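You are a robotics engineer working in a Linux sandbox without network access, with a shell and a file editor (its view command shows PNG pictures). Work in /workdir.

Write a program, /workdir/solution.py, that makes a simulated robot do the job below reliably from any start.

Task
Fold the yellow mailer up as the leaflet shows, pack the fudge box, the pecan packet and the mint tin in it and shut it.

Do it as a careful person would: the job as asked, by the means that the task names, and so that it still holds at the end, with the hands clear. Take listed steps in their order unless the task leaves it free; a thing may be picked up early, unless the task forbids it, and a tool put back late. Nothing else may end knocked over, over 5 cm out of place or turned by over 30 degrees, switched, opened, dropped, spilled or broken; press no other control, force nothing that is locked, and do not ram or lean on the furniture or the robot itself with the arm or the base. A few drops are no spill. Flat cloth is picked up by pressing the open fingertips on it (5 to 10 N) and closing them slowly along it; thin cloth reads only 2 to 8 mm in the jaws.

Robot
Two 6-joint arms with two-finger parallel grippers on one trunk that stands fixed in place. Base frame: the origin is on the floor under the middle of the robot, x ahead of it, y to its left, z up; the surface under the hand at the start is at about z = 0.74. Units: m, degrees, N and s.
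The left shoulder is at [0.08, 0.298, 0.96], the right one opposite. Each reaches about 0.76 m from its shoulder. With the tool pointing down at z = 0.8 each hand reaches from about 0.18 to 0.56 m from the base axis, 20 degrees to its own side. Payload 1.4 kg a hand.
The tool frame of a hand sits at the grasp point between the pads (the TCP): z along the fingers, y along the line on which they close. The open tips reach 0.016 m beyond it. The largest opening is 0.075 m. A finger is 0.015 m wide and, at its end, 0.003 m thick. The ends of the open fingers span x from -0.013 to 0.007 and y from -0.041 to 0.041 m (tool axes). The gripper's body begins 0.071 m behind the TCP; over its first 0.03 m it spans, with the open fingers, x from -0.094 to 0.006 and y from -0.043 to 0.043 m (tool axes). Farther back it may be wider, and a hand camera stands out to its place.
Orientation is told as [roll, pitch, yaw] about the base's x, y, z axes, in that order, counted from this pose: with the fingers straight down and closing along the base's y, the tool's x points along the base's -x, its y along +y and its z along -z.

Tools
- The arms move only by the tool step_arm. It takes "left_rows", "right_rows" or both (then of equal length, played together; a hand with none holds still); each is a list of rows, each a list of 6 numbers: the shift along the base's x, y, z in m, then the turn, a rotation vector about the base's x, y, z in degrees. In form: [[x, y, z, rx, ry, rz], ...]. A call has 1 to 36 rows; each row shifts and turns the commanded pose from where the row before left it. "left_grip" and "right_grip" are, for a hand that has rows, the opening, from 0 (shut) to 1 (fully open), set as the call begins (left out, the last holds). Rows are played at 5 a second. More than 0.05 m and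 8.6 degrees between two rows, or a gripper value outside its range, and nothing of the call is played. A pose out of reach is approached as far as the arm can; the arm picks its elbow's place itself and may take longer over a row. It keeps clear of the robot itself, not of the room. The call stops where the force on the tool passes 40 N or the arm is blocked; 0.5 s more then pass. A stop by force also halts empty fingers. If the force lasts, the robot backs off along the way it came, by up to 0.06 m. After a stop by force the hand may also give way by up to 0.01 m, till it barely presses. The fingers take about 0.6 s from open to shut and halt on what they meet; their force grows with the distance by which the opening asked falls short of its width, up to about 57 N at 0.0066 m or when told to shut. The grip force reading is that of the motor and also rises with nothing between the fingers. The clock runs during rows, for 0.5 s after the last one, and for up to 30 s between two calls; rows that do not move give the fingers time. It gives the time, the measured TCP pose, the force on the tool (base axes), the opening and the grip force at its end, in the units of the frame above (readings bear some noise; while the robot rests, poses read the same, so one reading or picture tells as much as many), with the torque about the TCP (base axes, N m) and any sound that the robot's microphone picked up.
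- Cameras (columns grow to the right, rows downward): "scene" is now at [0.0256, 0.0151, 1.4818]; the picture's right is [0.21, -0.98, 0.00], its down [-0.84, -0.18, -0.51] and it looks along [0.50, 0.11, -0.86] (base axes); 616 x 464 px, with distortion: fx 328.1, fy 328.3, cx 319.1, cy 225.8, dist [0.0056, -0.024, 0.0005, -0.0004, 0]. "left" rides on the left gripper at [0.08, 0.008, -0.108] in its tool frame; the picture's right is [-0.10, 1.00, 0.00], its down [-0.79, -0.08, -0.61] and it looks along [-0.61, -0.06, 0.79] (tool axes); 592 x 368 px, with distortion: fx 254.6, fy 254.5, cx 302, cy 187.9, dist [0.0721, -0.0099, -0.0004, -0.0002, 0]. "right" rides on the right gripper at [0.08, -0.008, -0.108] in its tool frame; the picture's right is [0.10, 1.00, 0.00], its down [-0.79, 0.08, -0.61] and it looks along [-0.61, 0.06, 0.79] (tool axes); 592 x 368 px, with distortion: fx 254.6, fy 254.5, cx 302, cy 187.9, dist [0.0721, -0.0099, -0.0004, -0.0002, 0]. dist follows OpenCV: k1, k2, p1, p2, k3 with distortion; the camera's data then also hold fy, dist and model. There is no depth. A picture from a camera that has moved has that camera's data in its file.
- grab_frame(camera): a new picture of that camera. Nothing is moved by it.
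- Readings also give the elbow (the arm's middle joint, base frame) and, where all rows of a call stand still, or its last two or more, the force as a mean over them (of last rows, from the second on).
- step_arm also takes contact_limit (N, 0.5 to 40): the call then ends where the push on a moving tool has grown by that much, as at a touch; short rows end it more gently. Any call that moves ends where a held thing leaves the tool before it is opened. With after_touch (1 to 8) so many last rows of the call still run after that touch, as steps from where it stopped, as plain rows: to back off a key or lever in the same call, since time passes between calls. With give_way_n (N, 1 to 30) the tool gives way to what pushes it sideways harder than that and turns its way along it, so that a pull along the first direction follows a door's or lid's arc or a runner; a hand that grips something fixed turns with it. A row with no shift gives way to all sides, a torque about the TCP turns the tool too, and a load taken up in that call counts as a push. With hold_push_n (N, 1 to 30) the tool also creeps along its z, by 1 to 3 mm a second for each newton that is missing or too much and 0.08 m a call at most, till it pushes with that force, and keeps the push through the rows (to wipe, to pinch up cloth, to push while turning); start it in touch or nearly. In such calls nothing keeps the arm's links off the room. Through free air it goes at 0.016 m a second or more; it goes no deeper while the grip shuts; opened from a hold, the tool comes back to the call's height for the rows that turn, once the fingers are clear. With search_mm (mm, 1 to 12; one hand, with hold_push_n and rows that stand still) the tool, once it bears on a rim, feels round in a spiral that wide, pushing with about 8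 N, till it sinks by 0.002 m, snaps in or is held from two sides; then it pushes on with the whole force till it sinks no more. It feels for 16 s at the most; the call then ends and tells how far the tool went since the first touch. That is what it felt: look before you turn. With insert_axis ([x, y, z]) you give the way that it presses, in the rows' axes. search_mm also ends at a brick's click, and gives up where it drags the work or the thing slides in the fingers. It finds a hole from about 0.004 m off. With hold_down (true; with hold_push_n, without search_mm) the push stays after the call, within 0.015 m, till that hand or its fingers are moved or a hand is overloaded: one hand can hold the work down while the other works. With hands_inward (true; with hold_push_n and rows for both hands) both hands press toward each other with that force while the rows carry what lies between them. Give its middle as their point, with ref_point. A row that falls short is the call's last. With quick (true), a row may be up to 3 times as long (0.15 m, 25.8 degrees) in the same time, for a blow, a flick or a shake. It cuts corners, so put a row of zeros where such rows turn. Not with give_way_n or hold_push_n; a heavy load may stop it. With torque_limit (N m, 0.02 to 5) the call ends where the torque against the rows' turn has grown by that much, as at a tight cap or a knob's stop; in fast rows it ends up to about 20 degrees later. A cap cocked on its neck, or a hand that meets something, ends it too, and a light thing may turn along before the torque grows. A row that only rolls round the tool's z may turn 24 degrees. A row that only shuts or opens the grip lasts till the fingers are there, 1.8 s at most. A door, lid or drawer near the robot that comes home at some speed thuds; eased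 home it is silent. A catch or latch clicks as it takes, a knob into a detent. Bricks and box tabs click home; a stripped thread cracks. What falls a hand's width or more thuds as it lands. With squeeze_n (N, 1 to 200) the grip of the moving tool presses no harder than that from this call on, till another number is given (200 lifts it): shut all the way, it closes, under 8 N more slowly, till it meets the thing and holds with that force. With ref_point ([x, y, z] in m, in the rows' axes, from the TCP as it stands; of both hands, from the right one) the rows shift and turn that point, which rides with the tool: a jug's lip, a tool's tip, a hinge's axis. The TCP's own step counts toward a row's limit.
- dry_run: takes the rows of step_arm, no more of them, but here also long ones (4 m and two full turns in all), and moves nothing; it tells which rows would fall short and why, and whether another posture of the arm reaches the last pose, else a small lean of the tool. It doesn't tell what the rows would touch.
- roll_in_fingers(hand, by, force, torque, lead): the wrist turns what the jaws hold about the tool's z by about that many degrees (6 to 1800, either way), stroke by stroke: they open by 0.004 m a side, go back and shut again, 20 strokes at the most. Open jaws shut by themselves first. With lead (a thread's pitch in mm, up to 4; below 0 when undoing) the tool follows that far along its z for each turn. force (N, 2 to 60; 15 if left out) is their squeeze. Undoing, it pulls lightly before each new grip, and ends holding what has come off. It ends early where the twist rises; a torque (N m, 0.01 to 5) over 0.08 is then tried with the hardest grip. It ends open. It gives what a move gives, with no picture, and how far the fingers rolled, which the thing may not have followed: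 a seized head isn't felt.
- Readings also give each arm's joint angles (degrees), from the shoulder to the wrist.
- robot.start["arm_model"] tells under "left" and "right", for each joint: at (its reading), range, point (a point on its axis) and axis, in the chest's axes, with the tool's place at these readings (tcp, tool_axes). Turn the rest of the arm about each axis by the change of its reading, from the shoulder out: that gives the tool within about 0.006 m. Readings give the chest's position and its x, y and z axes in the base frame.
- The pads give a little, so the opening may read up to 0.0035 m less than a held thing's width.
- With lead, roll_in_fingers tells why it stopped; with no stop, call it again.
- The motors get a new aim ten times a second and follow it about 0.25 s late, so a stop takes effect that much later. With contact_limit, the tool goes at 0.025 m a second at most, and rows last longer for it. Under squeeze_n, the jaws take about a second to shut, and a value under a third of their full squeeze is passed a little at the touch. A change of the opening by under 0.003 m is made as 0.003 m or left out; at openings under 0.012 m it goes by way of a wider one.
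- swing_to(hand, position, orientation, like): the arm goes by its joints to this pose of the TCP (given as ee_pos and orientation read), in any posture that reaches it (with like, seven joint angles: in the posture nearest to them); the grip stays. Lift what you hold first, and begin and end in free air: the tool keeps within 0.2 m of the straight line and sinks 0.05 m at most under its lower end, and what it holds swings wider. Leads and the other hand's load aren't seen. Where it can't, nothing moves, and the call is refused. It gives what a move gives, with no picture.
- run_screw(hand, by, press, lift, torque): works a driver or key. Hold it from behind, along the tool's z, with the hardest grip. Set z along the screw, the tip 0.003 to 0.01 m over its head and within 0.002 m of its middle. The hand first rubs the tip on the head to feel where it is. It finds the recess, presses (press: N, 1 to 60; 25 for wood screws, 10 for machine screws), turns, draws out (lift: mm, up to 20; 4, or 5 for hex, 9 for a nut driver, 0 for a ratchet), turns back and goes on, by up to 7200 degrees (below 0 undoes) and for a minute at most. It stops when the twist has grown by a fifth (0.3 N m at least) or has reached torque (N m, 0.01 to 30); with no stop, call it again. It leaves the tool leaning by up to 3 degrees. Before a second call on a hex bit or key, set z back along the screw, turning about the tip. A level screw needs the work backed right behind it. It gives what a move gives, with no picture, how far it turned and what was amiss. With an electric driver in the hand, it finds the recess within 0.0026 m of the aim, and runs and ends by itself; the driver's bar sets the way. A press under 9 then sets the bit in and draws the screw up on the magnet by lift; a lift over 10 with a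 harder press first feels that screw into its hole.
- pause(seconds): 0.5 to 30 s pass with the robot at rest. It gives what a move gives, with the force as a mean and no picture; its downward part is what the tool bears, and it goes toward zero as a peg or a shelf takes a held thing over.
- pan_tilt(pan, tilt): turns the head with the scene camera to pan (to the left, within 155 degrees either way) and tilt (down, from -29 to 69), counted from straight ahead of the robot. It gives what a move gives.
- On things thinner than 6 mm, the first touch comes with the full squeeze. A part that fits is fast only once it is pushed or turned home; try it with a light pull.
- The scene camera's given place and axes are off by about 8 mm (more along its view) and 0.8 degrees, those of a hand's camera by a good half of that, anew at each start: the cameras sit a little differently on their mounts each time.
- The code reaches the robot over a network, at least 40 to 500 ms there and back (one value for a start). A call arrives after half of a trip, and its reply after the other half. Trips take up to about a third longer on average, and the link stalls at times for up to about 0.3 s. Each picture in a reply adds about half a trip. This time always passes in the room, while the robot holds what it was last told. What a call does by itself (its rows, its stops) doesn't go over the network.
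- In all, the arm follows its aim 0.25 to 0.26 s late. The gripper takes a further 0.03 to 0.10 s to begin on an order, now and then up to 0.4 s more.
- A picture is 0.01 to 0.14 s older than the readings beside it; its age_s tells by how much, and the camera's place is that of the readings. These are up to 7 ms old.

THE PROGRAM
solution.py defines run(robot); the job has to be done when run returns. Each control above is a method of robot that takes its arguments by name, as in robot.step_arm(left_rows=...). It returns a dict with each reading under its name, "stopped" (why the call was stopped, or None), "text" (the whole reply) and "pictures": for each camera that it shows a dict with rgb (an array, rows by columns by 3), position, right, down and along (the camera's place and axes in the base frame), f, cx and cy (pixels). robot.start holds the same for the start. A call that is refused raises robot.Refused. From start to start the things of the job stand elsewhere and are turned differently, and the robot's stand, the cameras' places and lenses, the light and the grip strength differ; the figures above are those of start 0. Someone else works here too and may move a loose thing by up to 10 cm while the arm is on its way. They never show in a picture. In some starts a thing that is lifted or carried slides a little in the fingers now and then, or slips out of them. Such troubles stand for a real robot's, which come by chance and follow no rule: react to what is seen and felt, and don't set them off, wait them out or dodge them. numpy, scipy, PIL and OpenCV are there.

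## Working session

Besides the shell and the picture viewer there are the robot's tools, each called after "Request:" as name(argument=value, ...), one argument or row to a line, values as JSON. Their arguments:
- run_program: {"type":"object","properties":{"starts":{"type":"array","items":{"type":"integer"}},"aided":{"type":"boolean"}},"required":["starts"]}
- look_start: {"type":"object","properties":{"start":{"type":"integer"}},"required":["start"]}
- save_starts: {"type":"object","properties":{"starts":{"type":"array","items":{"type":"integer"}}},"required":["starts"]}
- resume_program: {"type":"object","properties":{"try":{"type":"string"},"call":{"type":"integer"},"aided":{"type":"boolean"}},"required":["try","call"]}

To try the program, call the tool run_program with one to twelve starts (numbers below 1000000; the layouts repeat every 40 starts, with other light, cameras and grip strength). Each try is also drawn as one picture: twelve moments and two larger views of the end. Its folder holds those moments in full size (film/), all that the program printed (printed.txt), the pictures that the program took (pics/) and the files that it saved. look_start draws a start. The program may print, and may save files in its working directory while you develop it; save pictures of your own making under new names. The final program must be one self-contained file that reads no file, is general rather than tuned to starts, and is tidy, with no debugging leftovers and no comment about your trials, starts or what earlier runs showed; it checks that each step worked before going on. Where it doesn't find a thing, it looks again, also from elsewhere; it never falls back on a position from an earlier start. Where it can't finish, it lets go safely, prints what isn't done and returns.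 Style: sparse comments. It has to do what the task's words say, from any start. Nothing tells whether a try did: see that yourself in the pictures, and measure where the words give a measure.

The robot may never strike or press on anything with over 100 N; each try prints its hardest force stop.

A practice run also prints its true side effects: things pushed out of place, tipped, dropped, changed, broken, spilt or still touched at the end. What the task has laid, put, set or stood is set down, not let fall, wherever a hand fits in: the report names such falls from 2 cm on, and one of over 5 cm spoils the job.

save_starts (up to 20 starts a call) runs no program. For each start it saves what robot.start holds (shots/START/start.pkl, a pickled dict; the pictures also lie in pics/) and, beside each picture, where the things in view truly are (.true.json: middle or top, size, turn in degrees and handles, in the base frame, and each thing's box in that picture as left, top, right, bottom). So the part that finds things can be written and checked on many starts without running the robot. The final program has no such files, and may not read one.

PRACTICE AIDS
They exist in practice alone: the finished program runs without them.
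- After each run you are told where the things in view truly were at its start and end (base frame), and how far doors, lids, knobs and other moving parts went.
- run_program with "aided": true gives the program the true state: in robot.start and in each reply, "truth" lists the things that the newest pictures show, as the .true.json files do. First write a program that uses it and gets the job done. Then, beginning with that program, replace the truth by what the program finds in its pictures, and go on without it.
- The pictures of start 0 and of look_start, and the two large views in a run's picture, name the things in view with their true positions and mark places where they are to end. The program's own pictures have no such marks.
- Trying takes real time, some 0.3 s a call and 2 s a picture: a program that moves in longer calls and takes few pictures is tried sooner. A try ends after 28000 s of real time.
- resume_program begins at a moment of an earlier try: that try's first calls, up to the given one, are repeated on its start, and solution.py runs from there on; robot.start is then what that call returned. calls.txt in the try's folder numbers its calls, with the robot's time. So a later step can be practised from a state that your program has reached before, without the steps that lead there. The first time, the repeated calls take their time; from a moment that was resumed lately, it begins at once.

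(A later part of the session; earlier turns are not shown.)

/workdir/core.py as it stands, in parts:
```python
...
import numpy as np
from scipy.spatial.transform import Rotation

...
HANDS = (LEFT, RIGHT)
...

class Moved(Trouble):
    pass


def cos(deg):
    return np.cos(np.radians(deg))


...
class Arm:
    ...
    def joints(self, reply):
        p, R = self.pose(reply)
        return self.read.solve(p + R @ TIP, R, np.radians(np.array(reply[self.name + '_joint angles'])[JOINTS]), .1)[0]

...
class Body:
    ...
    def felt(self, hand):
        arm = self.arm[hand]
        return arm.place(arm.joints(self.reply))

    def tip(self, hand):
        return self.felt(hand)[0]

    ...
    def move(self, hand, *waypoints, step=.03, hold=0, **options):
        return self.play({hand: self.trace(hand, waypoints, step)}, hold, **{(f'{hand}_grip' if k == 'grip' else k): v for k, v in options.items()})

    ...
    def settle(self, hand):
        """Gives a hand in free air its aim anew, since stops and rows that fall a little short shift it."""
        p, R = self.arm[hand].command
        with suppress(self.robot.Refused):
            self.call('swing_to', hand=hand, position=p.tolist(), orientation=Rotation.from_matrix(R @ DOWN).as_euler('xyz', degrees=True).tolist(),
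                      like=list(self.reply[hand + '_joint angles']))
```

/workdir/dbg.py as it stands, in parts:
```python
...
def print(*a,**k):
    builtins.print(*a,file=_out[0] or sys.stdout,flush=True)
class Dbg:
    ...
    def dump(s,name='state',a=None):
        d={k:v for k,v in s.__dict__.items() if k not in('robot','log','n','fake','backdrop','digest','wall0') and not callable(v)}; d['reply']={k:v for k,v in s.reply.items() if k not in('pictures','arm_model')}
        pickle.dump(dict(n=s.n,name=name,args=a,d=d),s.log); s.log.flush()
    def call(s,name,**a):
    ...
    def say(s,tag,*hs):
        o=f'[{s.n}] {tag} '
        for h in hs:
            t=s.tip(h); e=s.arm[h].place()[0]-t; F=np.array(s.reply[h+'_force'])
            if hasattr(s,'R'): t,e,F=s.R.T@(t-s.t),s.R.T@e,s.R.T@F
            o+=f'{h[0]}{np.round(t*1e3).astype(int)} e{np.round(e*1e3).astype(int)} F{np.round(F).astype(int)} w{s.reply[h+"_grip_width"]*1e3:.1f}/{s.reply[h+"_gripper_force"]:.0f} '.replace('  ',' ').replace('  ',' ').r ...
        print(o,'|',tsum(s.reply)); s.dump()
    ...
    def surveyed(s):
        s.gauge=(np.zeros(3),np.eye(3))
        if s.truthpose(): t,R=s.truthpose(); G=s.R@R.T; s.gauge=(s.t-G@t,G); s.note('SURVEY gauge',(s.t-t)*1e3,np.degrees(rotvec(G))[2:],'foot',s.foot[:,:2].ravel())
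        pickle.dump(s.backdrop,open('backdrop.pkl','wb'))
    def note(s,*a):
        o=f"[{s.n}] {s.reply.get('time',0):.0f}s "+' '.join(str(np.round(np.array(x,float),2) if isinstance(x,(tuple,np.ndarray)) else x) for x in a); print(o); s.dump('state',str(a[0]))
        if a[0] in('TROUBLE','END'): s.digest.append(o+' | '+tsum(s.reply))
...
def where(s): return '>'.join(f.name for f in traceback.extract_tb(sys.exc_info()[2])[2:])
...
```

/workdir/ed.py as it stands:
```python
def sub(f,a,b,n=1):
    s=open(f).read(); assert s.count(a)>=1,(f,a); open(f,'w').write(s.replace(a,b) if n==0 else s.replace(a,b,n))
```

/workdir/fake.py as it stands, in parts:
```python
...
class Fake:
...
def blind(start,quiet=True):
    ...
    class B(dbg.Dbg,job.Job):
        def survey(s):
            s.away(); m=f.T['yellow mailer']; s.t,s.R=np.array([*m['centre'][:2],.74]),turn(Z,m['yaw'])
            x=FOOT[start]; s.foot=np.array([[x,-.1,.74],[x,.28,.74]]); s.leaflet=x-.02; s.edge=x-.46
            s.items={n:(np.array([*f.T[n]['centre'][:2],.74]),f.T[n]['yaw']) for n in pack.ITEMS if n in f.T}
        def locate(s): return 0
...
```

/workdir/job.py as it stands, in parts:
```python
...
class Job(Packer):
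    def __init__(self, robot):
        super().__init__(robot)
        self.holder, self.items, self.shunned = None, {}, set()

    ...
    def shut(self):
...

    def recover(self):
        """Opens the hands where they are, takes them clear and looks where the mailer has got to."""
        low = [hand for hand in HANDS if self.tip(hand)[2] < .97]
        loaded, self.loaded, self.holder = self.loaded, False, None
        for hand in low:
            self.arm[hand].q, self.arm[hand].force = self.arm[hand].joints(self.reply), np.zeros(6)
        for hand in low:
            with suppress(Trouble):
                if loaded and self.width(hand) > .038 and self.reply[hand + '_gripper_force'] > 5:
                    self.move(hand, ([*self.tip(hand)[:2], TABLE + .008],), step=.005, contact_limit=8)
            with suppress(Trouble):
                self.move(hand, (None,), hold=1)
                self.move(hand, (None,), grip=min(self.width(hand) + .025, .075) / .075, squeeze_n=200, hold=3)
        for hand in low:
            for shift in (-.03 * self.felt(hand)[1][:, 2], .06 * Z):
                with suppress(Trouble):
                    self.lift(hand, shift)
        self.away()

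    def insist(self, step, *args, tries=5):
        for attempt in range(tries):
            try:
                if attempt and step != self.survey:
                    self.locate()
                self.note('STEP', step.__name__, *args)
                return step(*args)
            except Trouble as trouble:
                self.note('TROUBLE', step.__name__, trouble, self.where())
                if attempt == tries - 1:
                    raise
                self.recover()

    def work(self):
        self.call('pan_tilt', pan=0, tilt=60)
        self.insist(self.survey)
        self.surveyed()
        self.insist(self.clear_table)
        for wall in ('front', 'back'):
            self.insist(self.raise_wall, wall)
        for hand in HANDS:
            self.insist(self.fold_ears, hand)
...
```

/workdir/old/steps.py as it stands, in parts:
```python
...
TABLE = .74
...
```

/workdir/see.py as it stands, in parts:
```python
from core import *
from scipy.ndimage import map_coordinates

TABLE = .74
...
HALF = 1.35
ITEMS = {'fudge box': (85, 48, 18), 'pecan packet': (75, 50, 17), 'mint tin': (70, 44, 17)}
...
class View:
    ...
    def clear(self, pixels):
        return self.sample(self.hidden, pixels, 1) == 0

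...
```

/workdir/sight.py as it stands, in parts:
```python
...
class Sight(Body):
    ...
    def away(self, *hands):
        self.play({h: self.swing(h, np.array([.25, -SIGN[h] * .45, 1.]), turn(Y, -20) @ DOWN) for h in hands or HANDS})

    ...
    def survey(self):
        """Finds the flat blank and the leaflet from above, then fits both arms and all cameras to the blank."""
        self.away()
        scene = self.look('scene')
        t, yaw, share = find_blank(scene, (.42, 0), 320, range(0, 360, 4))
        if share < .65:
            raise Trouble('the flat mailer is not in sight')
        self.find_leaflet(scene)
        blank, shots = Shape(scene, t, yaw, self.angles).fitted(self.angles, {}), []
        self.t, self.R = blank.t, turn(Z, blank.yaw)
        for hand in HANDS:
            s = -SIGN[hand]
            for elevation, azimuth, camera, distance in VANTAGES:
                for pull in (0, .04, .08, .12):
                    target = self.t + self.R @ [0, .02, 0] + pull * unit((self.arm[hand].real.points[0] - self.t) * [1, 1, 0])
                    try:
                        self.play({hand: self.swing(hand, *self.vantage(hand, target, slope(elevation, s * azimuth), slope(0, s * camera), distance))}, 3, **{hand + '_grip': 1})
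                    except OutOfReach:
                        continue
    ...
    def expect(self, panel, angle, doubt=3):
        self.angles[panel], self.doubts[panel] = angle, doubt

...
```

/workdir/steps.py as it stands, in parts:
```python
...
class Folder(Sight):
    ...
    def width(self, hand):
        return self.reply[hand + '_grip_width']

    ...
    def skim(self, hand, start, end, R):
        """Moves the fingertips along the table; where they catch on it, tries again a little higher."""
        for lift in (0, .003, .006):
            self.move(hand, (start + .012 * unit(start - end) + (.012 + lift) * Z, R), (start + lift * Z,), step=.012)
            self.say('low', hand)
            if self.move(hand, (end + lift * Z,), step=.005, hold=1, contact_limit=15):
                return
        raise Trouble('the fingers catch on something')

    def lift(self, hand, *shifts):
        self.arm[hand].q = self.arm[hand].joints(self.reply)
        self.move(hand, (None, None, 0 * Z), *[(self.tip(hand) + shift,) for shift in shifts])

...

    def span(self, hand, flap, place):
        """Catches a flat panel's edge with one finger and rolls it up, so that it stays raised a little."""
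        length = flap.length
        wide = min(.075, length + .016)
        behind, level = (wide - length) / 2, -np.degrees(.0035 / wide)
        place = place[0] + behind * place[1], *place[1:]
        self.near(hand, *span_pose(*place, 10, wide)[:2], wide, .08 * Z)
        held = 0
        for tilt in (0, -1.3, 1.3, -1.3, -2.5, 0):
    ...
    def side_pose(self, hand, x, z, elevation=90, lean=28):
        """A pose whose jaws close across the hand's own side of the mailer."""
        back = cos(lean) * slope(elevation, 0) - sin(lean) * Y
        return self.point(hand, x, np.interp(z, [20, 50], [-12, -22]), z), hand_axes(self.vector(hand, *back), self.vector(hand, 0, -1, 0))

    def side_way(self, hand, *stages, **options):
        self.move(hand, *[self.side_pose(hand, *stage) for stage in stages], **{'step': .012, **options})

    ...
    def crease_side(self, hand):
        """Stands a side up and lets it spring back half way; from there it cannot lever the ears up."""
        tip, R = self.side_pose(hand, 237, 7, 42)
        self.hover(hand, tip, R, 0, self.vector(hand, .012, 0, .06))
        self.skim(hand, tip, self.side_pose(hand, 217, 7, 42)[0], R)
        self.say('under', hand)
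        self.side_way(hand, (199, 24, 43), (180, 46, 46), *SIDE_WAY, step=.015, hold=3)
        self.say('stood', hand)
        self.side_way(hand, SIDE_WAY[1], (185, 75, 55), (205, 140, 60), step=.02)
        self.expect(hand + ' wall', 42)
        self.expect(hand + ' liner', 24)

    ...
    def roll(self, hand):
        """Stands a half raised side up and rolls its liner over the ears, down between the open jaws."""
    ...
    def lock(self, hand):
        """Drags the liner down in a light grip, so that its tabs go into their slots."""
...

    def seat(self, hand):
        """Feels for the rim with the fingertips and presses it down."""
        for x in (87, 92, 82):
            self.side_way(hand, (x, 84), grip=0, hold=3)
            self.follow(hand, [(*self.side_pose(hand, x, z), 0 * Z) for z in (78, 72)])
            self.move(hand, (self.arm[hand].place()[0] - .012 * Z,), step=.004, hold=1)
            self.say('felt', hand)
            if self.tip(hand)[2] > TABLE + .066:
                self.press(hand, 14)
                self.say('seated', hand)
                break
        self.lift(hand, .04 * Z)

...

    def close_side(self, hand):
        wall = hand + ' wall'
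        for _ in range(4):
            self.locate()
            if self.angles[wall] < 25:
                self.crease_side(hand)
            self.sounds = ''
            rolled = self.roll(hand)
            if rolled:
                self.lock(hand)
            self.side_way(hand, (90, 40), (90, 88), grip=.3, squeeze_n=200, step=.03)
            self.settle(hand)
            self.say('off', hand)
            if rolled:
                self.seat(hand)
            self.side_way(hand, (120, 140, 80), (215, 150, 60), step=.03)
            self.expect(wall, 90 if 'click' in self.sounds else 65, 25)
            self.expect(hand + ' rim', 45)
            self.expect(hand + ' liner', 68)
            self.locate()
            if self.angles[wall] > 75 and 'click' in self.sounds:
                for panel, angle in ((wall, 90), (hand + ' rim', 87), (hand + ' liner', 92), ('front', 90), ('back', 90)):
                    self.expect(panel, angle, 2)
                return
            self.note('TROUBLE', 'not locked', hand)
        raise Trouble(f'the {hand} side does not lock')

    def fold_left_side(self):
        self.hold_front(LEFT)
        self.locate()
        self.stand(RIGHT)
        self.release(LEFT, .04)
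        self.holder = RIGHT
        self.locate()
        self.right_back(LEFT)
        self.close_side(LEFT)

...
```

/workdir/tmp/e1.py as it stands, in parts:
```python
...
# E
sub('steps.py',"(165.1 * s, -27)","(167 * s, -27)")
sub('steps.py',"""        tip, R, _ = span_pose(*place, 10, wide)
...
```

```bash
cd /workdir && python3 - <<'E'
from ed import sub
sub('core.py',"""class Moved(Trouble):
    pass
""","""class Moved(Trouble):
    pass


class Hopeless(Trouble):
    pass
""")
s=open('steps.py').read()
a=s.index("    def close_side(self, hand):"); b=s.index("    def fold_left_side(self):")
s=s[:a]+'''    def try_side(self, hand):
        self.locate()
        if self.angles[hand + ' wall'] < 25:
            self.crease_side(hand)
        rolled = self.angles[hand + ' wall'] > 75 or self.roll(hand) and self.lock(hand)
        if rolled:
            self.seat(hand)
        self.side_way(hand, (120, 140, 80), (215, 150, 60), step=.03)

    def close_side(self, hand):
        """Locks this hand's side while the other hand holds the box."""
        wall, self.sounds = hand + ' wall', ''
        for _ in range(5):
            try:
                self.try_side(hand)
            except Trouble as trouble:
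                self.note('TROUBLE', 'side', trouble, self.where())
                self.withdraw(hand)
                self.side_way(hand, (215, 150, 60), step=.03)
            self.expect(wall, 90 if 'click' in self.sounds else 65, 25)
            self.locate()
            if self.angles[wall] > 75 and 'click' in self.sounds:
                for panel, angle in ((wall, 90), (hand + ' rim', 87), (hand + ' liner', 92), ('front', 90), ('back', 90)):
                    self.expect(panel, angle, 2)
                return
            self.sounds = ''
            self.note('TROUBLE', 'not locked', hand)
        raise Hopeless(f'the {hand} side does not lock')

'''+s[b:]
open('steps.py','w').write(s)
sub('steps.py',"""        rolled = self.angles[hand + ' wall'] > 75 or self.roll(hand) and self.lock(hand)
        if rolled:
            self.seat(hand)
        self.side_way""","""        if self.angles[hand + ' wall'] > 75:
            self.side_way(hand, (90, 110), step=.03)
            self.settle(hand)
            self.seat(hand)
        elif self.roll(hand):
            self.lock(hand)
            self.leave_side(hand)
            self.seat(hand)
        else:
            self.leave_side(hand)
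        self.side_way""")
sub('steps.py',"""    def seat(self, hand):""","""    def leave_side(self, hand):
        self.side_way(hand, (90, 40), (90, 88), grip=.3, squeeze_n=200, step=.03)
        self.settle(hand)
        self.say('off', hand)

    def seat(self, hand):""")
sub('steps.py',"""        self.say('low', hand)
        for squeeze in (30, 45):""","""        self.say('low', hand)
        self.expect(hand + ' rim', 50)
        self.expect(hand + ' liner', 68)
        for squeeze in (30, 45):""")
sub('steps.py',"self.side_pose(hand, 237, 7, 42)","self.side_pose(hand, 237, 10, 42)")
sub('steps.py',"self.side_pose(hand, 217, 7, 42)","self.side_pose(hand, 216, 10, 42)")
sub('steps.py',"""    def span(self, hand, flap, place):""","""    def withdraw(self, *hands):
        \"\"\"Opens these hands where they are and lifts them clear.\"\"\"
        for hand in hands:
            self.arm[hand].q, self.arm[hand].force = self.arm[hand].joints(self.reply), np.zeros(6)
        for hand in hands:
            with suppress(Trouble):
                self.move(hand, (None,), hold=1)
                self.move(hand, (None,), grip=min(self.width(hand) + .025, .075) / .075, squeeze_n=200, hold=3)
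        for hand in hands:
            for shift in (-.03 * self.felt(hand)[1][:, 2], .06 * Z):
                with suppress(Trouble):
                    self.lift(hand, shift)

    def span(self, hand, flap, place):""")
s=open('job.py').read()
a=s.index("    def recover(self):")
s=s[:a]+'''    def recover(self):
        """Sets down what a hand still carries, lets go of everything and takes the hands away."""
        low = [hand for hand in HANDS if self.tip(hand)[2] < .97]
        loaded, self.loaded, self.holder = self.loaded, False, None
        for hand in low:
            if loaded and self.width(hand) > .038 and self.reply[hand + '_gripper_force'] > 5:
                self.arm[hand].q = self.arm[hand].joints(self.reply)
                with suppress(Trouble):
                    self.move(hand, ([*self.tip(hand)[:2], TABLE + .008], None, 0 * Z), step=.005, contact_limit=8)
        self.withdraw(*low)
        self.away()

    def insist(self, step, *args, tries=5):
        for attempt in range(tries):
            try:
                if attempt and step != self.survey:
                    self.locate()
                self.note('STEP', step.__name__, *args)
                return step(*args)
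            except Trouble as trouble:
                self.note('TROUBLE', step.__name__, trouble, self.where())
                if attempt == tries - 1 or isinstance(trouble, Hopeless):
                    raise
                self.recover()

    def work(self):
        floors = 2 * HALF + np.cumsum([0] + [size[2] for size in ITEMS.values()])
        self.left_to_do = [
            ('find the mailer', self.survey),
            ('make room for it', self.clear_table),
            *[(f'raise the {wall} wall', self.raise_wall, wall) for wall in ('front', 'back')],
            *[(f'fold the {side} ears in', self.fold_ears, side) for side in HANDS],
            ('lock the left side', self.fold_left_side),
            ('lock the right side', self.fold_right_side),
            ('bring the box within reach', self.centre),
            *[(f'pack the {name}', self.pack, name, floor) for name, floor in zip(ITEMS, floors)],
            ('fold the wings in', self.fold_wings),
            ('tuck the flap in and shut the lid', self.shut)]
        self.call('pan_tilt', pan=0, tilt=60)
        while self.left_to_do:
            self.insist(*self.left_to_do[0][1:])
            del self.left_to_do[0]


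def run(robot):
    job = Job(robot)
    try:
        job.work()
    except Exception as trouble:
        with suppress(Trouble, robot.Refused):
            job.recover()
        print(f'Stopped: {trouble}. Not done: ' + ', '.join(step[0] for step in job.left_to_do) + '.')
    else:
        print('The mailer is folded, packed and shut.')
'''
s=s.replace("self.holder, self.items, self.shunned = None, {}, set()","self.holder, self.items, self.shunned, self.left_to_do = None, {}, set(), []")
open('job.py','w').write(s)
sub('sight.py',"""        self.find_leaflet(scene)

    def find_leaflet""","""        self.find_leaflet(scene)
        self.surveyed()

    def find_leaflet""")
sub('dbg.py',"('robot','log','n','fake','backdrop','digest','wall0')","('robot','log','n','fake','backdrop','digest','wall0','left_to_do')")
sub('fake.py',"s.leaflet=x-.02; s.edge=x-.46","s.leaflet=x-.02; s.edge=x-.46; s.surveyed()")
E
cat > build.py <<'E'
"""Joins the parts into one file, without the logging."""
import re,sys,ast
parts=[]
for f in 'core see sight steps pack job'.split():
    s=open(f'/workdir/{f}.py').read()
    if f!='core': s=re.sub(r'^from \w+(\.\w+)? import .*\n','',s,flags=re.M)
    s=re.sub(r'^ *self\.(say|note|seen|seen_item|surveyed)\(.*\n','',s,flags=re.M)
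    parts.append(s.strip('\n'))
s='\n\n\n'.join(parts)+'\n'
s=s.replace('from scipy.spatial','from scipy.ndimage import map_coordinates\nfrom scipy.spatial',1)
s=s.replace("            except Trouble as trouble:\n                self.withdraw","            except Trouble:\n                self.withdraw")
s='"""Folds the yellow mailer up, packs the fudge box, the pecan packet and the mint tin in it and shuts it."""\n'+s
ast.parse(s); assert not re.search(r'self\.(say|note|seen|where|surveyed)\(',s)
open(sys.argv[1] if len(sys.argv)>1 else '/workdir/solution.py','w').write(s); print(len(s.split('\n')),'lines')
E
python3 build.py final.py && python3 -m pyflakes final.py 2>&1 | head; python3 fake.py 0 1 10 | cut -c1-200; cp full.py solution.py
```

```text
1772 lines
python3.13: No module named pyflakes
0 782s 432 park mint [ 0.44 -0.38]; park peca [0.52 0.42]; lead; lead; lead; lead; park fudg [0.32 0.4 ]
1 741s 408 park mint [ 0.34 -0.42]; park peca [0.34 0.38]; lead; lead; lead
10 784s 428 park peca [0.52 0.38]; park mint [ 0.46 -0.38]; lead; lead; lead; rake fudge box; park fudg [0.52 0.26]
```

Request:
run_program(
  starts=[10,13,14,15,16,18,19,20,21,23,24,26],
  aided=true,
)

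```text
start 10: the program ran to its end; ended at 1087 s after 591 calls; force stops 0; side effects: none; picture: runs/110_start10/film.png
truly, at the start (base frame, m): yellow mailer middle [0.457, 0.037, 0.741], turned -83.0 degrees; fudge box middle [0.641, 0.367, 0.749], turned -85.0 degrees; yellow mailer inside top [0.461, 0.038, 0.743], turned -83.0 degrees; pecan packet middle [0.54, 0.277, 0.748], turned 72.0 degrees; mint tin middle [0.457, -0.327, 0.748], turned -22.0 degrees; yellow mailer right front ear middle [0.386, -0.086, 0.741], turned to -0.0 degrees (shut 90.0, open 0.0); yellow mailer front wall middle [0.371, 0.027, 0.741], turned to 0.0 degrees (shut 90.0, open 0.0); yellow mailer right outer wall middle [0.472, -0.088, 0.741], turned to -0.0 degrees (shut 90.0, open 0.0); yellow mailer right wall top middle [0.476, -0.123, 0.741], turned to 0.0 degrees (shut 90.0, open 0.0); yellow mailer right inner wall middle [0.48, -0.158, 0.741], turned to 0.0 degrees (shut 90.0, open 0.0); yellow mailer left front ear middle [0.359, 0.14, 0.741], turned to -0.0 degrees (shut 90.0, open 0.0); yellow mailer right back ear middle [0.555, -0.065, 0.741], turned to 0.0 degrees (shut 90.0, open 0.0); yellow mailer back wall middle [0.543, 0.048, 0.741], turned to -0.0 degrees (shut 90.0, open 0.0); yellow mailer left outer wall middle [0.442, 0.163, 0.741], turned to -0.0 degrees (shut 90.0, open 0.0); yellow mailer left wall top middle [0.438, 0.198, 0.741], turned to 0.0 degrees (shut 90.0, open 0.0); yellow mailer right lid wing middle [0.64, -0.047, 0.741], turned to 0.0 degrees (shut 90.0, open 0.0)
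truly, at the end (base frame, m): yellow mailer middle [0.45, 0.009, 0.741], turned -87.0 degrees; pecan packet middle [0.45, 0.009, 0.769], turned -178.0 degrees
truly, parts that move: yellow mailer right front ear turns from 90 (shut) to 0 (open) degrees: -0 at the start, -5.8 to 150.2 on the way, 89.5 at the end; yellow mailer front wall turns from 90 (shut) to 0 (open) degrees: 0 at the start, -0.6 to 140.7 on the way, 89.3 at the end; yellow mailer right outer wall turns from 90 (shut) to 0 (open) degrees: -0 at the start, -2.2 to 90.4 on the way, 89.6 at the end; yellow mailer right wall top turns from 90 (shut) to 0 (open) degrees: 0 at the start, -3.8 to 99.5 on the way, 92.7 at the end; yellow mailer right inner wall turns from 90 (shut) to 0 (open) degrees: 0 at the start, 0 to 111.5 on the way, 86.7 at the end; yellow mailer left front ear turns from 90 (shut) to 0 (open) degrees: -0 at the start, -15.9 to 148.2 on the way, 89.5 at the end; yellow mailer right back ear turns from 90 (shut) to 0 (open) degrees: 0 at the start, -5.7 to 144.1 on the way, 89.5 at the end; yellow mailer back wall turns from 90 (shut) to 0 (open) degrees: -0 at the start, -0.4 to 140.4 on the way, 91 at the end
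DIGEST
[407] 770s TROUBLE pack stopped in row 6 (left hand): the held thing left the tool; the commanded pose is now the measured one lay_in>move>play | M[0.449, 0.002, 0.741] y
[591] 1087s END 06:21:41 06:41:57 | M[0.45, 0.009, 0.741] y-87 t0

start 13: the program ran to its end; ended at 1096 s after 558 calls; force stops 0; side effects: none; picture: runs/110_start13/film.png
truly, at the start (base frame, m): yellow mailer middle [0.433, -0.024, 0.741], turned -77.0 degrees; fudge box middle [0.474, 0.325, 0.749], turned 24.0 degrees; yellow mailer inside top [0.437, -0.023, 0.743], turned -77.0 degrees; pecan packet middle [0.586, 0.284, 0.748], turned 68.0 degrees; mint tin middle [0.445, -0.349, 0.748], turned 52.0 degrees; yellow mailer left front ear middle [0.325, 0.068, 0.741], turned to -0.0 degrees (shut 90.0, open 0.0); yellow mailer left inner wall middle [0.39, 0.168, 0.741], turned to 0.0 degrees (shut 90.0, open 0.0); yellow mailer left wall top middle [0.397, 0.134, 0.741], turned to 0.0 degrees (shut 90.0, open 0.0); yellow mailer left outer wall middle [0.405, 0.099, 0.741], turned to -0.0 degrees (shut 90.0, open 0.0); yellow mailer front wall middle [0.349, -0.043, 0.741], turned to 0.0 degrees (shut 90.0, open 0.0); yellow mailer right front ear middle [0.375, -0.154, 0.741], turned to -0.0 degrees (shut 90.0, open 0.0); yellow mailer left back ear middle [0.491, 0.105, 0.741], turned to 0.0 degrees (shut 90.0, open 0.0); yellow mailer right outer wall middle [0.461, -0.147, 0.741], turned to -0.0 degrees (shut 90.0, open 0.0); yellow mailer right wall top middle [0.469, -0.182, 0.741], turned to 0.0 degrees (shut 90.0, open 0.0); yellow mailer back wall middle [0.518, -0.005, 0.741], turned to -0.0 degrees (shut 90.0, open 0.0); yellow mailer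 right inner wall middle [0.476, -0.217, 0.741], turned to 0.0 degrees (shut 90.0, open 0.0)
truly, at the end (base frame, m): yellow mailer middle [0.452, -0.004, 0.741], turned -86.0 degrees; pecan packet middle [0.455, -0.007, 0.769], turned -176.0 degrees
truly, parts that move: yellow mailer left front ear turns from 90 (shut) to 0 (open) degrees: -0 at the start, -6.1 to 150.9 on the way, 89.5 at the end; yellow mailer left inner wall turns from 90 (shut) to 0 (open) degrees: 0 at the start, -0.8 to 111.4 on the way, 87 at the end; yellow mailer left wall top turns from 90 (shut) to 0 (open) degrees: 0 at the start, -4.9 to 99.5 on the way, 92.4 at the end; yellow mailer left outer wall turns from 90 (shut) to 0 (open) degrees: -0 at the start, -2.2 to 90.5 on the way, 89.6 at the end; yellow mailer front wall turns from 90 (shut) to 0 (open) degrees: 0 at the start, -0.1 to 141.3 on the way, 89.2 at the end; yellow mailer right front ear turns from 90 (shut) to 0 (open) degrees: -0 at the start, -11.2 to 144 on the way, 89.5 at the end; yellow mailer left back ear turns from 90 (shut) to 0 (open) degrees: 0 at the start, -5 to 143.3 on the way, 89.5 at the end; yellow mailer right outer wall turns from 90 (shut) to 0 (open) degrees: -0 at the start, -0.5 to 90.4 on the way, 89.6 at the end
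DIGEST
[558] 1096s END 06:21:17 06:42:30 | M[0.452, -0.004, 0.741] y-86 t0

start 14: the program ran to its end; ended at 872 s after 474 calls; force stops 0; side effects: care box right front ear is still touched; care box right side is still touched; care box right roll is still touched; care box right inner is still touched; picture: runs/110_start14/film.png
truly, at the start (base frame, m): yellow mailer middle [0.306, -0.138, 0.741], turned -100.0 degrees; fudge box middle [0.286, 0.324, 0.749], turned -148.0 degrees; yellow mailer inside top [0.31, -0.138, 0.743], turned -100.0 degrees; pecan packet middle [0.505, 0.129, 0.748], turned 16.0 degrees; mint tin middle [0.493, -0.42, 0.748], turned -90.0 degrees; yellow mailer right outer wall middle [0.284, -0.261, 0.741], turned to -0.0 degrees (shut 90.0, open 0.0); yellow mailer right back ear middle [0.37, -0.265, 0.741], turned to 0.0 degrees (shut 90.0, open 0.0); yellow mailer right wall top middle [0.278, -0.297, 0.741], turned to 0.0 degrees (shut 90.0, open 0.0); yellow mailer back wall middle [0.392, -0.153, 0.741], turned to -0.0 degrees (shut 90.0, open 0.0); yellow mailer right inner wall middle [0.271, -0.331, 0.741], turned to 0.0 degrees (shut 90.0, open 0.0); yellow mailer right front ear middle [0.202, -0.234, 0.741], turned to -0.0 degrees (shut 90.0, open 0.0); yellow mailer right lid wing middle [0.456, -0.272, 0.741], turned to 0.0 degrees (shut 90.0, open 0.0); yellow mailer front wall middle [0.222, -0.122, 0.741], turned to 0.0 degrees (shut 90.0, open 0.0); yellow mailer left inner wall middle [0.342, 0.056, 0.741], turned to 0.0 degrees (shut 90.0, open 0.0); yellow mailer left front ear middle [0.243, -0.01, 0.741], turned to -0.0 degrees (shut 90.0, open 0.0); yellow mailer left wall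 top middle [0.335, 0.022, 0.741], turned to 0.0 degrees (shut 90.0, open 0.0)
truly, at the end (base frame, m): yellow mailer middle [0.407, 0.037, 0.744], turned -84.0 degrees; fudge box middle [0.325, 0.391, 0.749], turned 148.0 degrees; yellow mailer inside top [0.411, 0.037, 0.745], turned -84.0 degrees; pecan packet middle [0.495, 0.369, 0.748], turned -17.0 degrees; yellow mailer right front ear middle [0.385, -0.057, 0.774], turned to 89.8 degrees (shut 90.0, open 0.0); yellow mailer right wall top middle [0.417, -0.057, 0.81], turned to -2.5 degrees (shut 90.0, open 0.0); yellow mailer right outer wall middle [0.417, -0.057, 0.774], turned to 90.4 degrees (shut 90.0, open 0.0); yellow mailer right inner wall middle [0.417, -0.056, 0.845], turned to 5.7 degrees (shut 90.0, open 0.0); yellow mailer front wall middle [0.352, 0.03, 0.776], turned to 87.7 degrees (shut 90.0, open 0.0); yellow mailer right lid wing middle [0.481, -0.065, 0.858], turned to -10.3 degrees (shut 90.0, open 0.0); yellow mailer back wall middle [0.462, 0.042, 0.777], turned to 87.9 degrees (shut 90.0, open 0.0); yellow mailer left wall top middle [0.393, 0.17, 0.801], turned to 34.6 degrees (shut 90.0, open 0.0); yellow mailer lid middle [0.466, 0.04, 0.861], turned to -0.6 degrees (shut 90.0, open 0.0); yellow mailer left inner wall middle [0.396, 0.14, 0.815], turned to 74.8 degrees (shut 90.0, open 0.0); yellow mailer left lid wing middle [0.455, 0.145, 0.864], turned to 0.7 degrees (shut 90.0, open 0.0); yellow mailer left outer wall middle [0.395, 0.15, 0.772], turned to 50.3 degrees (shut 90.0, open 0.0)
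truly, parts that move: yellow mailer right outer wall turns from 90 (shut) to 0 (open) degrees: -0 at the start, -2.3 to 90.4 on the way, 90.4 at the end; yellow mailer right back ear turns from 90 (shut) to 0 (open) degrees: 0 at the start, -4.7 to 142.3 on the way, 90.1 at the end; yellow mailer right wall top turns from 90 (shut) to 0 (open) degrees: 0 at the start, -4.5 to 6.2 on the way, -2.5 at the end; yellow mailer back wall turns from 90 (shut) to 0 (open) degrees: -0 at the start, -0.2 to 139.6 on the way, 87.9 at the end; yellow mailer right inner wall turns from 90 (shut) to 0 (open) degrees: 0 at the start, 0 to 48.7 on the way, 5.7 at the end; yellow mailer right front ear turns from 90 (shut) to 0 (open) degrees: -0 at the start, -5 to 154.2 on the way, 89.8 at the end; yellow mailer right lid wing turns from 90 (shut) to 0 (open) degrees: 0 at the start, -27.6 to 0.6 on the way, -10.3 at the end; yellow mailer front wall turns from 90 (shut) to 0 (open) degrees: 0 at the start, -0.3 to 140.1 on the way, 87.7 at the end
DIGEST
[344] 645s TROUBLE not locked left | M[0.409, 0.025, 0.742] y-86 t0 F=88 B=90 rfe=90 lo=50 lt=34 li=74.8 ro=90.4 rt=-1 ri=4 rw=-10 
[375] 698s TROUBLE not locked left | M[0.404, 0.04, 0.745] y-84 t2 F=88 B=90 rfe=90 lo=51 lt=31 li=74.7 ro=90.4 rt=-3 ri=6 rw=-10 
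[406] 752s TROUBLE not locked left | M[0.406, 0.038, 0.744] y-84 t2 F=88 B=89 rfe=90 lo=50 lt=34 li=74.8 ro=90.4 rt=-3 ri=6 rw=-10 
[439] 810s TROUBLE not locked left | M[0.407, 0.037, 0.744] y-84 t1 F=88 B=88 rfe=90 lo=50 lt=35 li=74.8 ro=90.4 rt=-2 ri=6 rw=-10 
[474] 871s TROUBLE not locked left | M[0.407, 0.037, 0.744] y-84 t2 F=88 B=88 rfe=90 lo=50 lt=35 li=74.8 ro=90.4 rt=-2 ri=6 rw=-10 
[474] 871s TROUBLE fold_left_side the left side does not lock close_side | M[0.407, 0.037, 0.744] y-84 t2 F=88 B=88 rfe=90 lo=50 lt=35 li=74.8 ro=90.4 rt=-2 ri=6 rw=-10 
[474] FAILED Hopeless('the left side does not lock')
[474] 871s END 06:21:42 06:41:31 | M[0.407, 0.037, 0.744] y-84 t2 F=88 B=88 rfe=90 lo=50 lt=35 li=74.8 ro=90.4 rt=-2 ri=6 rw=-10

start 15: the program ran to its end; ended at 679 s after 388 calls; force stops 0; side effects: none; picture: runs/110_start15/film.png
truly, at the start (base frame, m): yellow mailer middle [0.391, 0.081, 0.741], turned -109.0 degrees; fudge box middle [0.444, 0.404, 0.749], turned -116.0 degrees; yellow mailer inside top [0.395, 0.08, 0.743], turned -109.0 degrees; pecan packet middle [0.596, 0.313, 0.748], turned 91.0 degrees; mint tin middle [0.407, -0.189, 0.748], turned 35.0 degrees; yellow mailer right front ear middle [0.274, 0.001, 0.741], turned to -0.0 degrees (shut 90.0, open 0.0); yellow mailer right outer wall middle [0.351, -0.038, 0.741], turned to -0.0 degrees (shut 90.0, open 0.0); yellow mailer right wall top middle [0.339, -0.072, 0.741], turned to 0.0 degrees (shut 90.0, open 0.0); yellow mailer right inner wall middle [0.328, -0.106, 0.741], turned to 0.0 degrees (shut 90.0, open 0.0); yellow mailer front wall middle [0.309, 0.109, 0.741], turned to 0.0 degrees (shut 90.0, open 0.0); yellow mailer left front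 ear middle [0.347, 0.216, 0.741], turned to -0.0 degrees (shut 90.0, open 0.0); yellow mailer right back ear middle [0.435, -0.054, 0.741], turned to 0.0 degrees (shut 90.0, open 0.0); yellow mailer left outer wall middle [0.431, 0.201, 0.741], turned to -0.0 degrees (shut 90.0, open 0.0); yellow mailer left wall top middle [0.443, 0.235, 0.741], turned to 0.0 degrees (shut 90.0, open 0.0); yellow mailer left inner wall middle [0.454, 0.268, 0.741], turned to 0.0 degrees (shut 90.0, open 0.0); yellow mailer back wall middle [0.473, 0.053, 0.741], turned to -0.0 degrees (shut 90.0, open 0.0)
truly, at the end (base frame, m): yellow mailer middle [0.448, 0.006, 0.741], turned -88.0 degrees; fudge box middle [0.444, 0.006, 0.752], turned -178.0 degrees; yellow mailer inside top [0.452, 0.006, 0.743], turned -88.0 degrees; pecan packet middle [0.596, 0.313, 0.748], turned 91.0 degrees; mint tin middle [0.411, -0.375, 0.748], turned 22.0 degrees
truly, parts that move: yellow mailer right front ear turns from 90 (shut) to 0 (open) degrees: -0 at the start, -5.6 to 147.1 on the way, 89.5 at the end; yellow mailer right outer wall turns from 90 (shut) to 0 (open) degrees: -0 at the start, -1.7 to 90.4 on the way, 89.6 at the end; yellow mailer right wall top turns from 90 (shut) to 0 (open) degrees: 0 at the start, -2.5 to 99.3 on the way, 93.1 at the end; yellow mailer right inner wall turns from 90 (shut) to 0 (open) degrees: 0 at the start, -0.1 to 110.9 on the way, 86.3 at the end; yellow mailer front wall turns from 90 (shut) to 0 (open) degrees: 0 at the start, -0.3 to 140.2 on the way, 89.3 at the end; yellow mailer left front ear turns from 90 (shut) to 0 (open) degrees: -0 at the start, -17.7 to 148.4 on the way, 89.5 at the end; yellow mailer right back ear turns from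 90 (shut) to 0 (open) degrees: 0 at the start, -4.9 to 144.7 on the way, 89.5 at the end; yellow mailer left outer wall turns from 90 (shut) to 0 (open) degrees: -0 at the start, -0.1 to 90.4 on the way, 89.6 at the end
DIGEST
[372] 669s TROUBLE pack the pecan packet is out of reach lay_in>park>rake | M[0.448, 0.006, 0.741] y-88 t0 
[376] 671s TROUBLE pack the pecan packet is out of reach lay_in>park>rake | M[0.448, 0.006, 0.741] y-88 t0 
[380] 673s TROUBLE pack the pecan packet is out of reach lay_in>park>rake | M[0.448, 0.006, 0.741] y-88 t0 
[384] 676s TROUBLE pack the pecan packet is out of reach lay_in>park>rake | M[0.448, 0.006, 0.741] y-88 t0 
[388] 678s TROUBLE pack the pecan packet is out of reach lay_in>park>rake | M[0.448, 0.006, 0.741] y-88 t0 
[388] FAILED Trouble('the pecan packet is out of reach')
[388] 678s END 06:21:44 06:36:07 | M[0.448, 0.006, 0.741] y-88 t0

start 16: the program ran to its end; ended at 55 s after 46 calls; force stops 0; side effects: none; picture: runs/110_start16/film.png
truly, at the start (base frame, m): yellow mailer middle [0.435, 0.135, 0.741], turned -106.0 degrees; fudge box middle [0.362, 0.515, 0.749], turned 42.0 degrees; yellow mailer inside top [0.439, 0.134, 0.743], turned -106.0 degrees; pecan packet middle [0.305, 0.357, 0.748], turned 73.0 degrees; mint tin middle [0.465, -0.201, 0.748], turned 70.0 degrees; yellow mailer right front ear middle [0.323, 0.049, 0.741], turned to -0.0 degrees (shut 90.0, open 0.0); yellow mailer right inner wall middle [0.382, -0.055, 0.741], turned to 0.0 degrees (shut 90.0, open 0.0); yellow mailer right wall top middle [0.392, -0.021, 0.741], turned to 0.0 degrees (shut 90.0, open 0.0); yellow mailer right outer wall middle [0.401, 0.014, 0.741], turned to -0.0 degrees (shut 90.0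, open 0.0); yellow mailer left front ear middle [0.384, 0.268, 0.741], turned to -0.0 degrees (shut 90.0, open 0.0); yellow mailer front wall middle [0.352, 0.158, 0.741], turned to 0.0 degrees (shut 90.0, open 0.0); yellow mailer left inner wall middle [0.488, 0.325, 0.741], turned to 0.0 degrees (shut 90.0, open 0.0); yellow mailer left wall top middle [0.479, 0.291, 0.741], turned to 0.0 degrees (shut 90.0, open 0.0); yellow mailer left outer wall middle [0.469, 0.257, 0.741], turned to -0.0 degrees (shut 90.0, open 0.0); yellow mailer right back ear middle [0.487, 0.003, 0.741], turned to 0.0 degrees (shut 90.0, open 0.0); yellow mailer back wall middle [0.519, 0.112, 0.741], turned to -0.0 degrees (shut 90.0, open 0.0)
truly, at the end (base frame, m): yellow mailer middle [0.435, 0.135, 0.741], turned -106.0 degrees; fudge box middle [0.362, 0.515, 0.749], turned 42.0 degrees; yellow mailer inside top [0.439, 0.134, 0.743], turned -106.0 degrees; pecan packet middle [0.305, 0.357, 0.748], turned 73.0 degrees; mint tin middle [0.465, -0.201, 0.748], turned 70.0 degrees; yellow mailer front wall middle [0.352, 0.158, 0.741], turned to 0.0 degrees (shut 90.0, open 0.0); yellow mailer left front ear middle [0.384, 0.268, 0.741], turned to -0.0 degrees (shut 90.0, open 0.0); yellow mailer left outer wall middle [0.469, 0.257, 0.741], turned to -0.0 degrees (shut 90.0, open 0.0); yellow mailer left wall top middle [0.479, 0.291, 0.741], turned to 0.0 degrees (shut 90.0, open 0.0); yellow mailer back wall middle [0.519, 0.112, 0.741], turned to -0.0 degrees (shut 90.0, open 0.0); yellow mailer left back ear middle [0.548, 0.222, 0.741], turned to 0.0 degrees (shut 90.0, open 0.0); yellow mailer right front ear middle [0.323, 0.049, 0.741], turned to -0.0 degrees (shut 90.0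, open 0.0); yellow mailer left inner wall middle [0.488, 0.325, 0.741], turned to 0.0 degrees (shut 90.0, open 0.0); yellow mailer right outer wall middle [0.401, 0.014, 0.741], turned to -0.0 degrees (shut 90.0, open 0.0); yellow mailer right back ear middle [0.487, 0.003, 0.741], turned to 0.0 degrees (shut 90.0, open 0.0); yellow mailer right wall top middle [0.392, -0.021, 0.741], turned to 0.0 degrees (shut 90.0, open 0.0)
truly, parts that move: yellow mailer right front ear turns from 90 (shut) to 0 (open) degrees: -0 at the start, -0 to -0 on the way, -0 at the end; yellow mailer right inner wall turns from 90 (shut) to 0 (open) degrees: 0 at the start, 0 to 0 on the way, 0 at the end; yellow mailer right wall top turns from 90 (shut) to 0 (open) degrees: 0 at the start, 0 to 0 on the way, 0 at the end; yellow mailer right outer wall turns from 90 (shut) to 0 (open) degrees: -0 at the start, -0 to -0 on the way, -0 at the end; yellow mailer left front ear turns from 90 (shut) to 0 (open) degrees: -0 at the start, -0 to -0 on the way, -0 at the end; yellow mailer front wall turns from 90 (shut) to 0 (open) degrees: 0 at the start, 0 to 0 on the way, 0 at the end; yellow mailer left inner wall turns from 90 (shut) to 0 (open) degrees: 0 at the start, 0 to 0 on the way, 0 at the end; yellow mailer left wall top turns from 90 (shut) to 0 (open) degrees: 0 at the start, 0 to 0 on the way, 0 at the end
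DIGEST
[6] 8s TROUBLE survey the mailer has moved  | M[0.435, 0.135, 0.741] y-106 t0 
[16] 20s TROUBLE survey the mailer has moved  | M[0.435, 0.135, 0.741] y-106 t0 
[26] 32s TROUBLE survey the mailer has moved  | M[0.435, 0.135, 0.741] y-106 t0 
[36] 43s TROUBLE survey the mailer has moved  | M[0.435, 0.135, 0.741] y-106 t0 
[46] 55s TROUBLE survey the mailer has moved  | M[0.435, 0.135, 0.741] y-106 t0 
[46] FAILED Moved('the mailer has moved')
[46] 55s END 06:21:17 06:22:09 | M[0.435, 0.135, 0.741] y-106 t0

start 18: the program ran to its end; ended at 1079 s after 554 calls; force stops 0; side effects: none; picture: runs/110_start18/film.png
truly, at the start (base frame, m): yellow mailer middle [0.327, -0.004, 0.741], turned -119.0 degrees; fudge box middle [0.384, 0.444, 0.749], turned -22.0 degrees; yellow mailer inside top [0.331, -0.006, 0.743], turned -119.0 degrees; pecan packet middle [0.547, 0.346, 0.748], turned -24.0 degrees; mint tin middle [0.401, -0.345, 0.748], turned 93.0 degrees; yellow mailer right outer wall middle [0.267, -0.114, 0.741], turned to -0.0 degrees (shut 90.0, open 0.0); yellow mailer right back ear middle [0.348, -0.144, 0.741], turned to 0.0 degrees (shut 90.0, open 0.0); yellow mailer back wall middle [0.403, -0.045, 0.741], turned to -0.0 degrees (shut 90.0, open 0.0); yellow mailer right wall top middle [0.25, -0.146, 0.741], turned to 0.0 degrees (shut 90.0, open 0.0); yellow mailer left front ear middle [0.307, 0.137, 0.741], turned to -0.0 degrees (shut 90.0, open 0.0); yellow mailer right front ear middle [0.198, -0.063, 0.741], turned to -0.0 degrees (shut 90.0, open 0.0); yellow mailer left inner wall middle [0.421, 0.17, 0.741], turned to 0.0 degrees (shut 90.0, open 0.0); yellow mailer right inner wall middle [0.233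, -0.177, 0.741], turned to 0.0 degrees (shut 90.0, open 0.0); yellow mailer left wall top middle [0.404, 0.139, 0.741], turned to 0.0 degrees (shut 90.0, open 0.0); yellow mailer front wall middle [0.251, 0.038, 0.741], turned to 0.0 degrees (shut 90.0, open 0.0); yellow mailer left outer wall middle [0.387, 0.107, 0.741], turned to -0.0 degrees (shut 90.0, open 0.0)
truly, at the end (base frame, m): yellow mailer middle [0.44, -0.017, 0.741], turned -86.0 degrees; pecan packet middle [0.436, -0.02, 0.769], turned 3.0 degrees
truly, parts that move: yellow mailer right outer wall turns from 90 (shut) to 0 (open) degrees: -0 at the start, -0.9 to 90.5 on the way, 89.6 at the end; yellow mailer right back ear turns from 90 (shut) to 0 (open) degrees: 0 at the start, -4.8 to 145.1 on the way, 89.5 at the end; yellow mailer back wall turns from 90 (shut) to 0 (open) degrees: -0 at the start, -0.4 to 139.8 on the way, 91 at the end; yellow mailer right wall top turns from 90 (shut) to 0 (open) degrees: 0 at the start, -3.2 to 97.9 on the way, 92.8 at the end; yellow mailer left front ear turns from 90 (shut) to 0 (open) degrees: -0 at the start, -6.2 to 151.2 on the way, 89.5 at the end; yellow mailer right front ear turns from 90 (shut) to 0 (open) degrees: -0 at the start, -16.8 to 147.6 on the way, 89.5 at the end; yellow mailer left inner wall turns from 90 (shut) to 0 (open) degrees: 0 at the start, -0.7 to 111.8 on the way, 87.6 at the end; yellow mailer right inner wall turns from 90 (shut) to 0 (open) degrees: 0 at the start, -0.1 to 103.9 on the way, 86.5 at the end
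DIGEST
[523] 1010s TROUBLE shut a move fell short tuck_flap>lift>move>play | M[0.449, -0.018, 0.741] y-90 t0 F=90 B=91 lfe=90 lo=89.6 lt=91.8 li=87.6 ro=89.6 rt=92.8 L=79 lw=89 
[554] 1079s END 06:21:44 06:42:17 | M[0.44, -0.017, 0.741] y-86 t0

start 19: the program ran to its end; ended at 1007 s after 573 calls; force stops 0; side effects: none; picture: runs/110_start19/film.png
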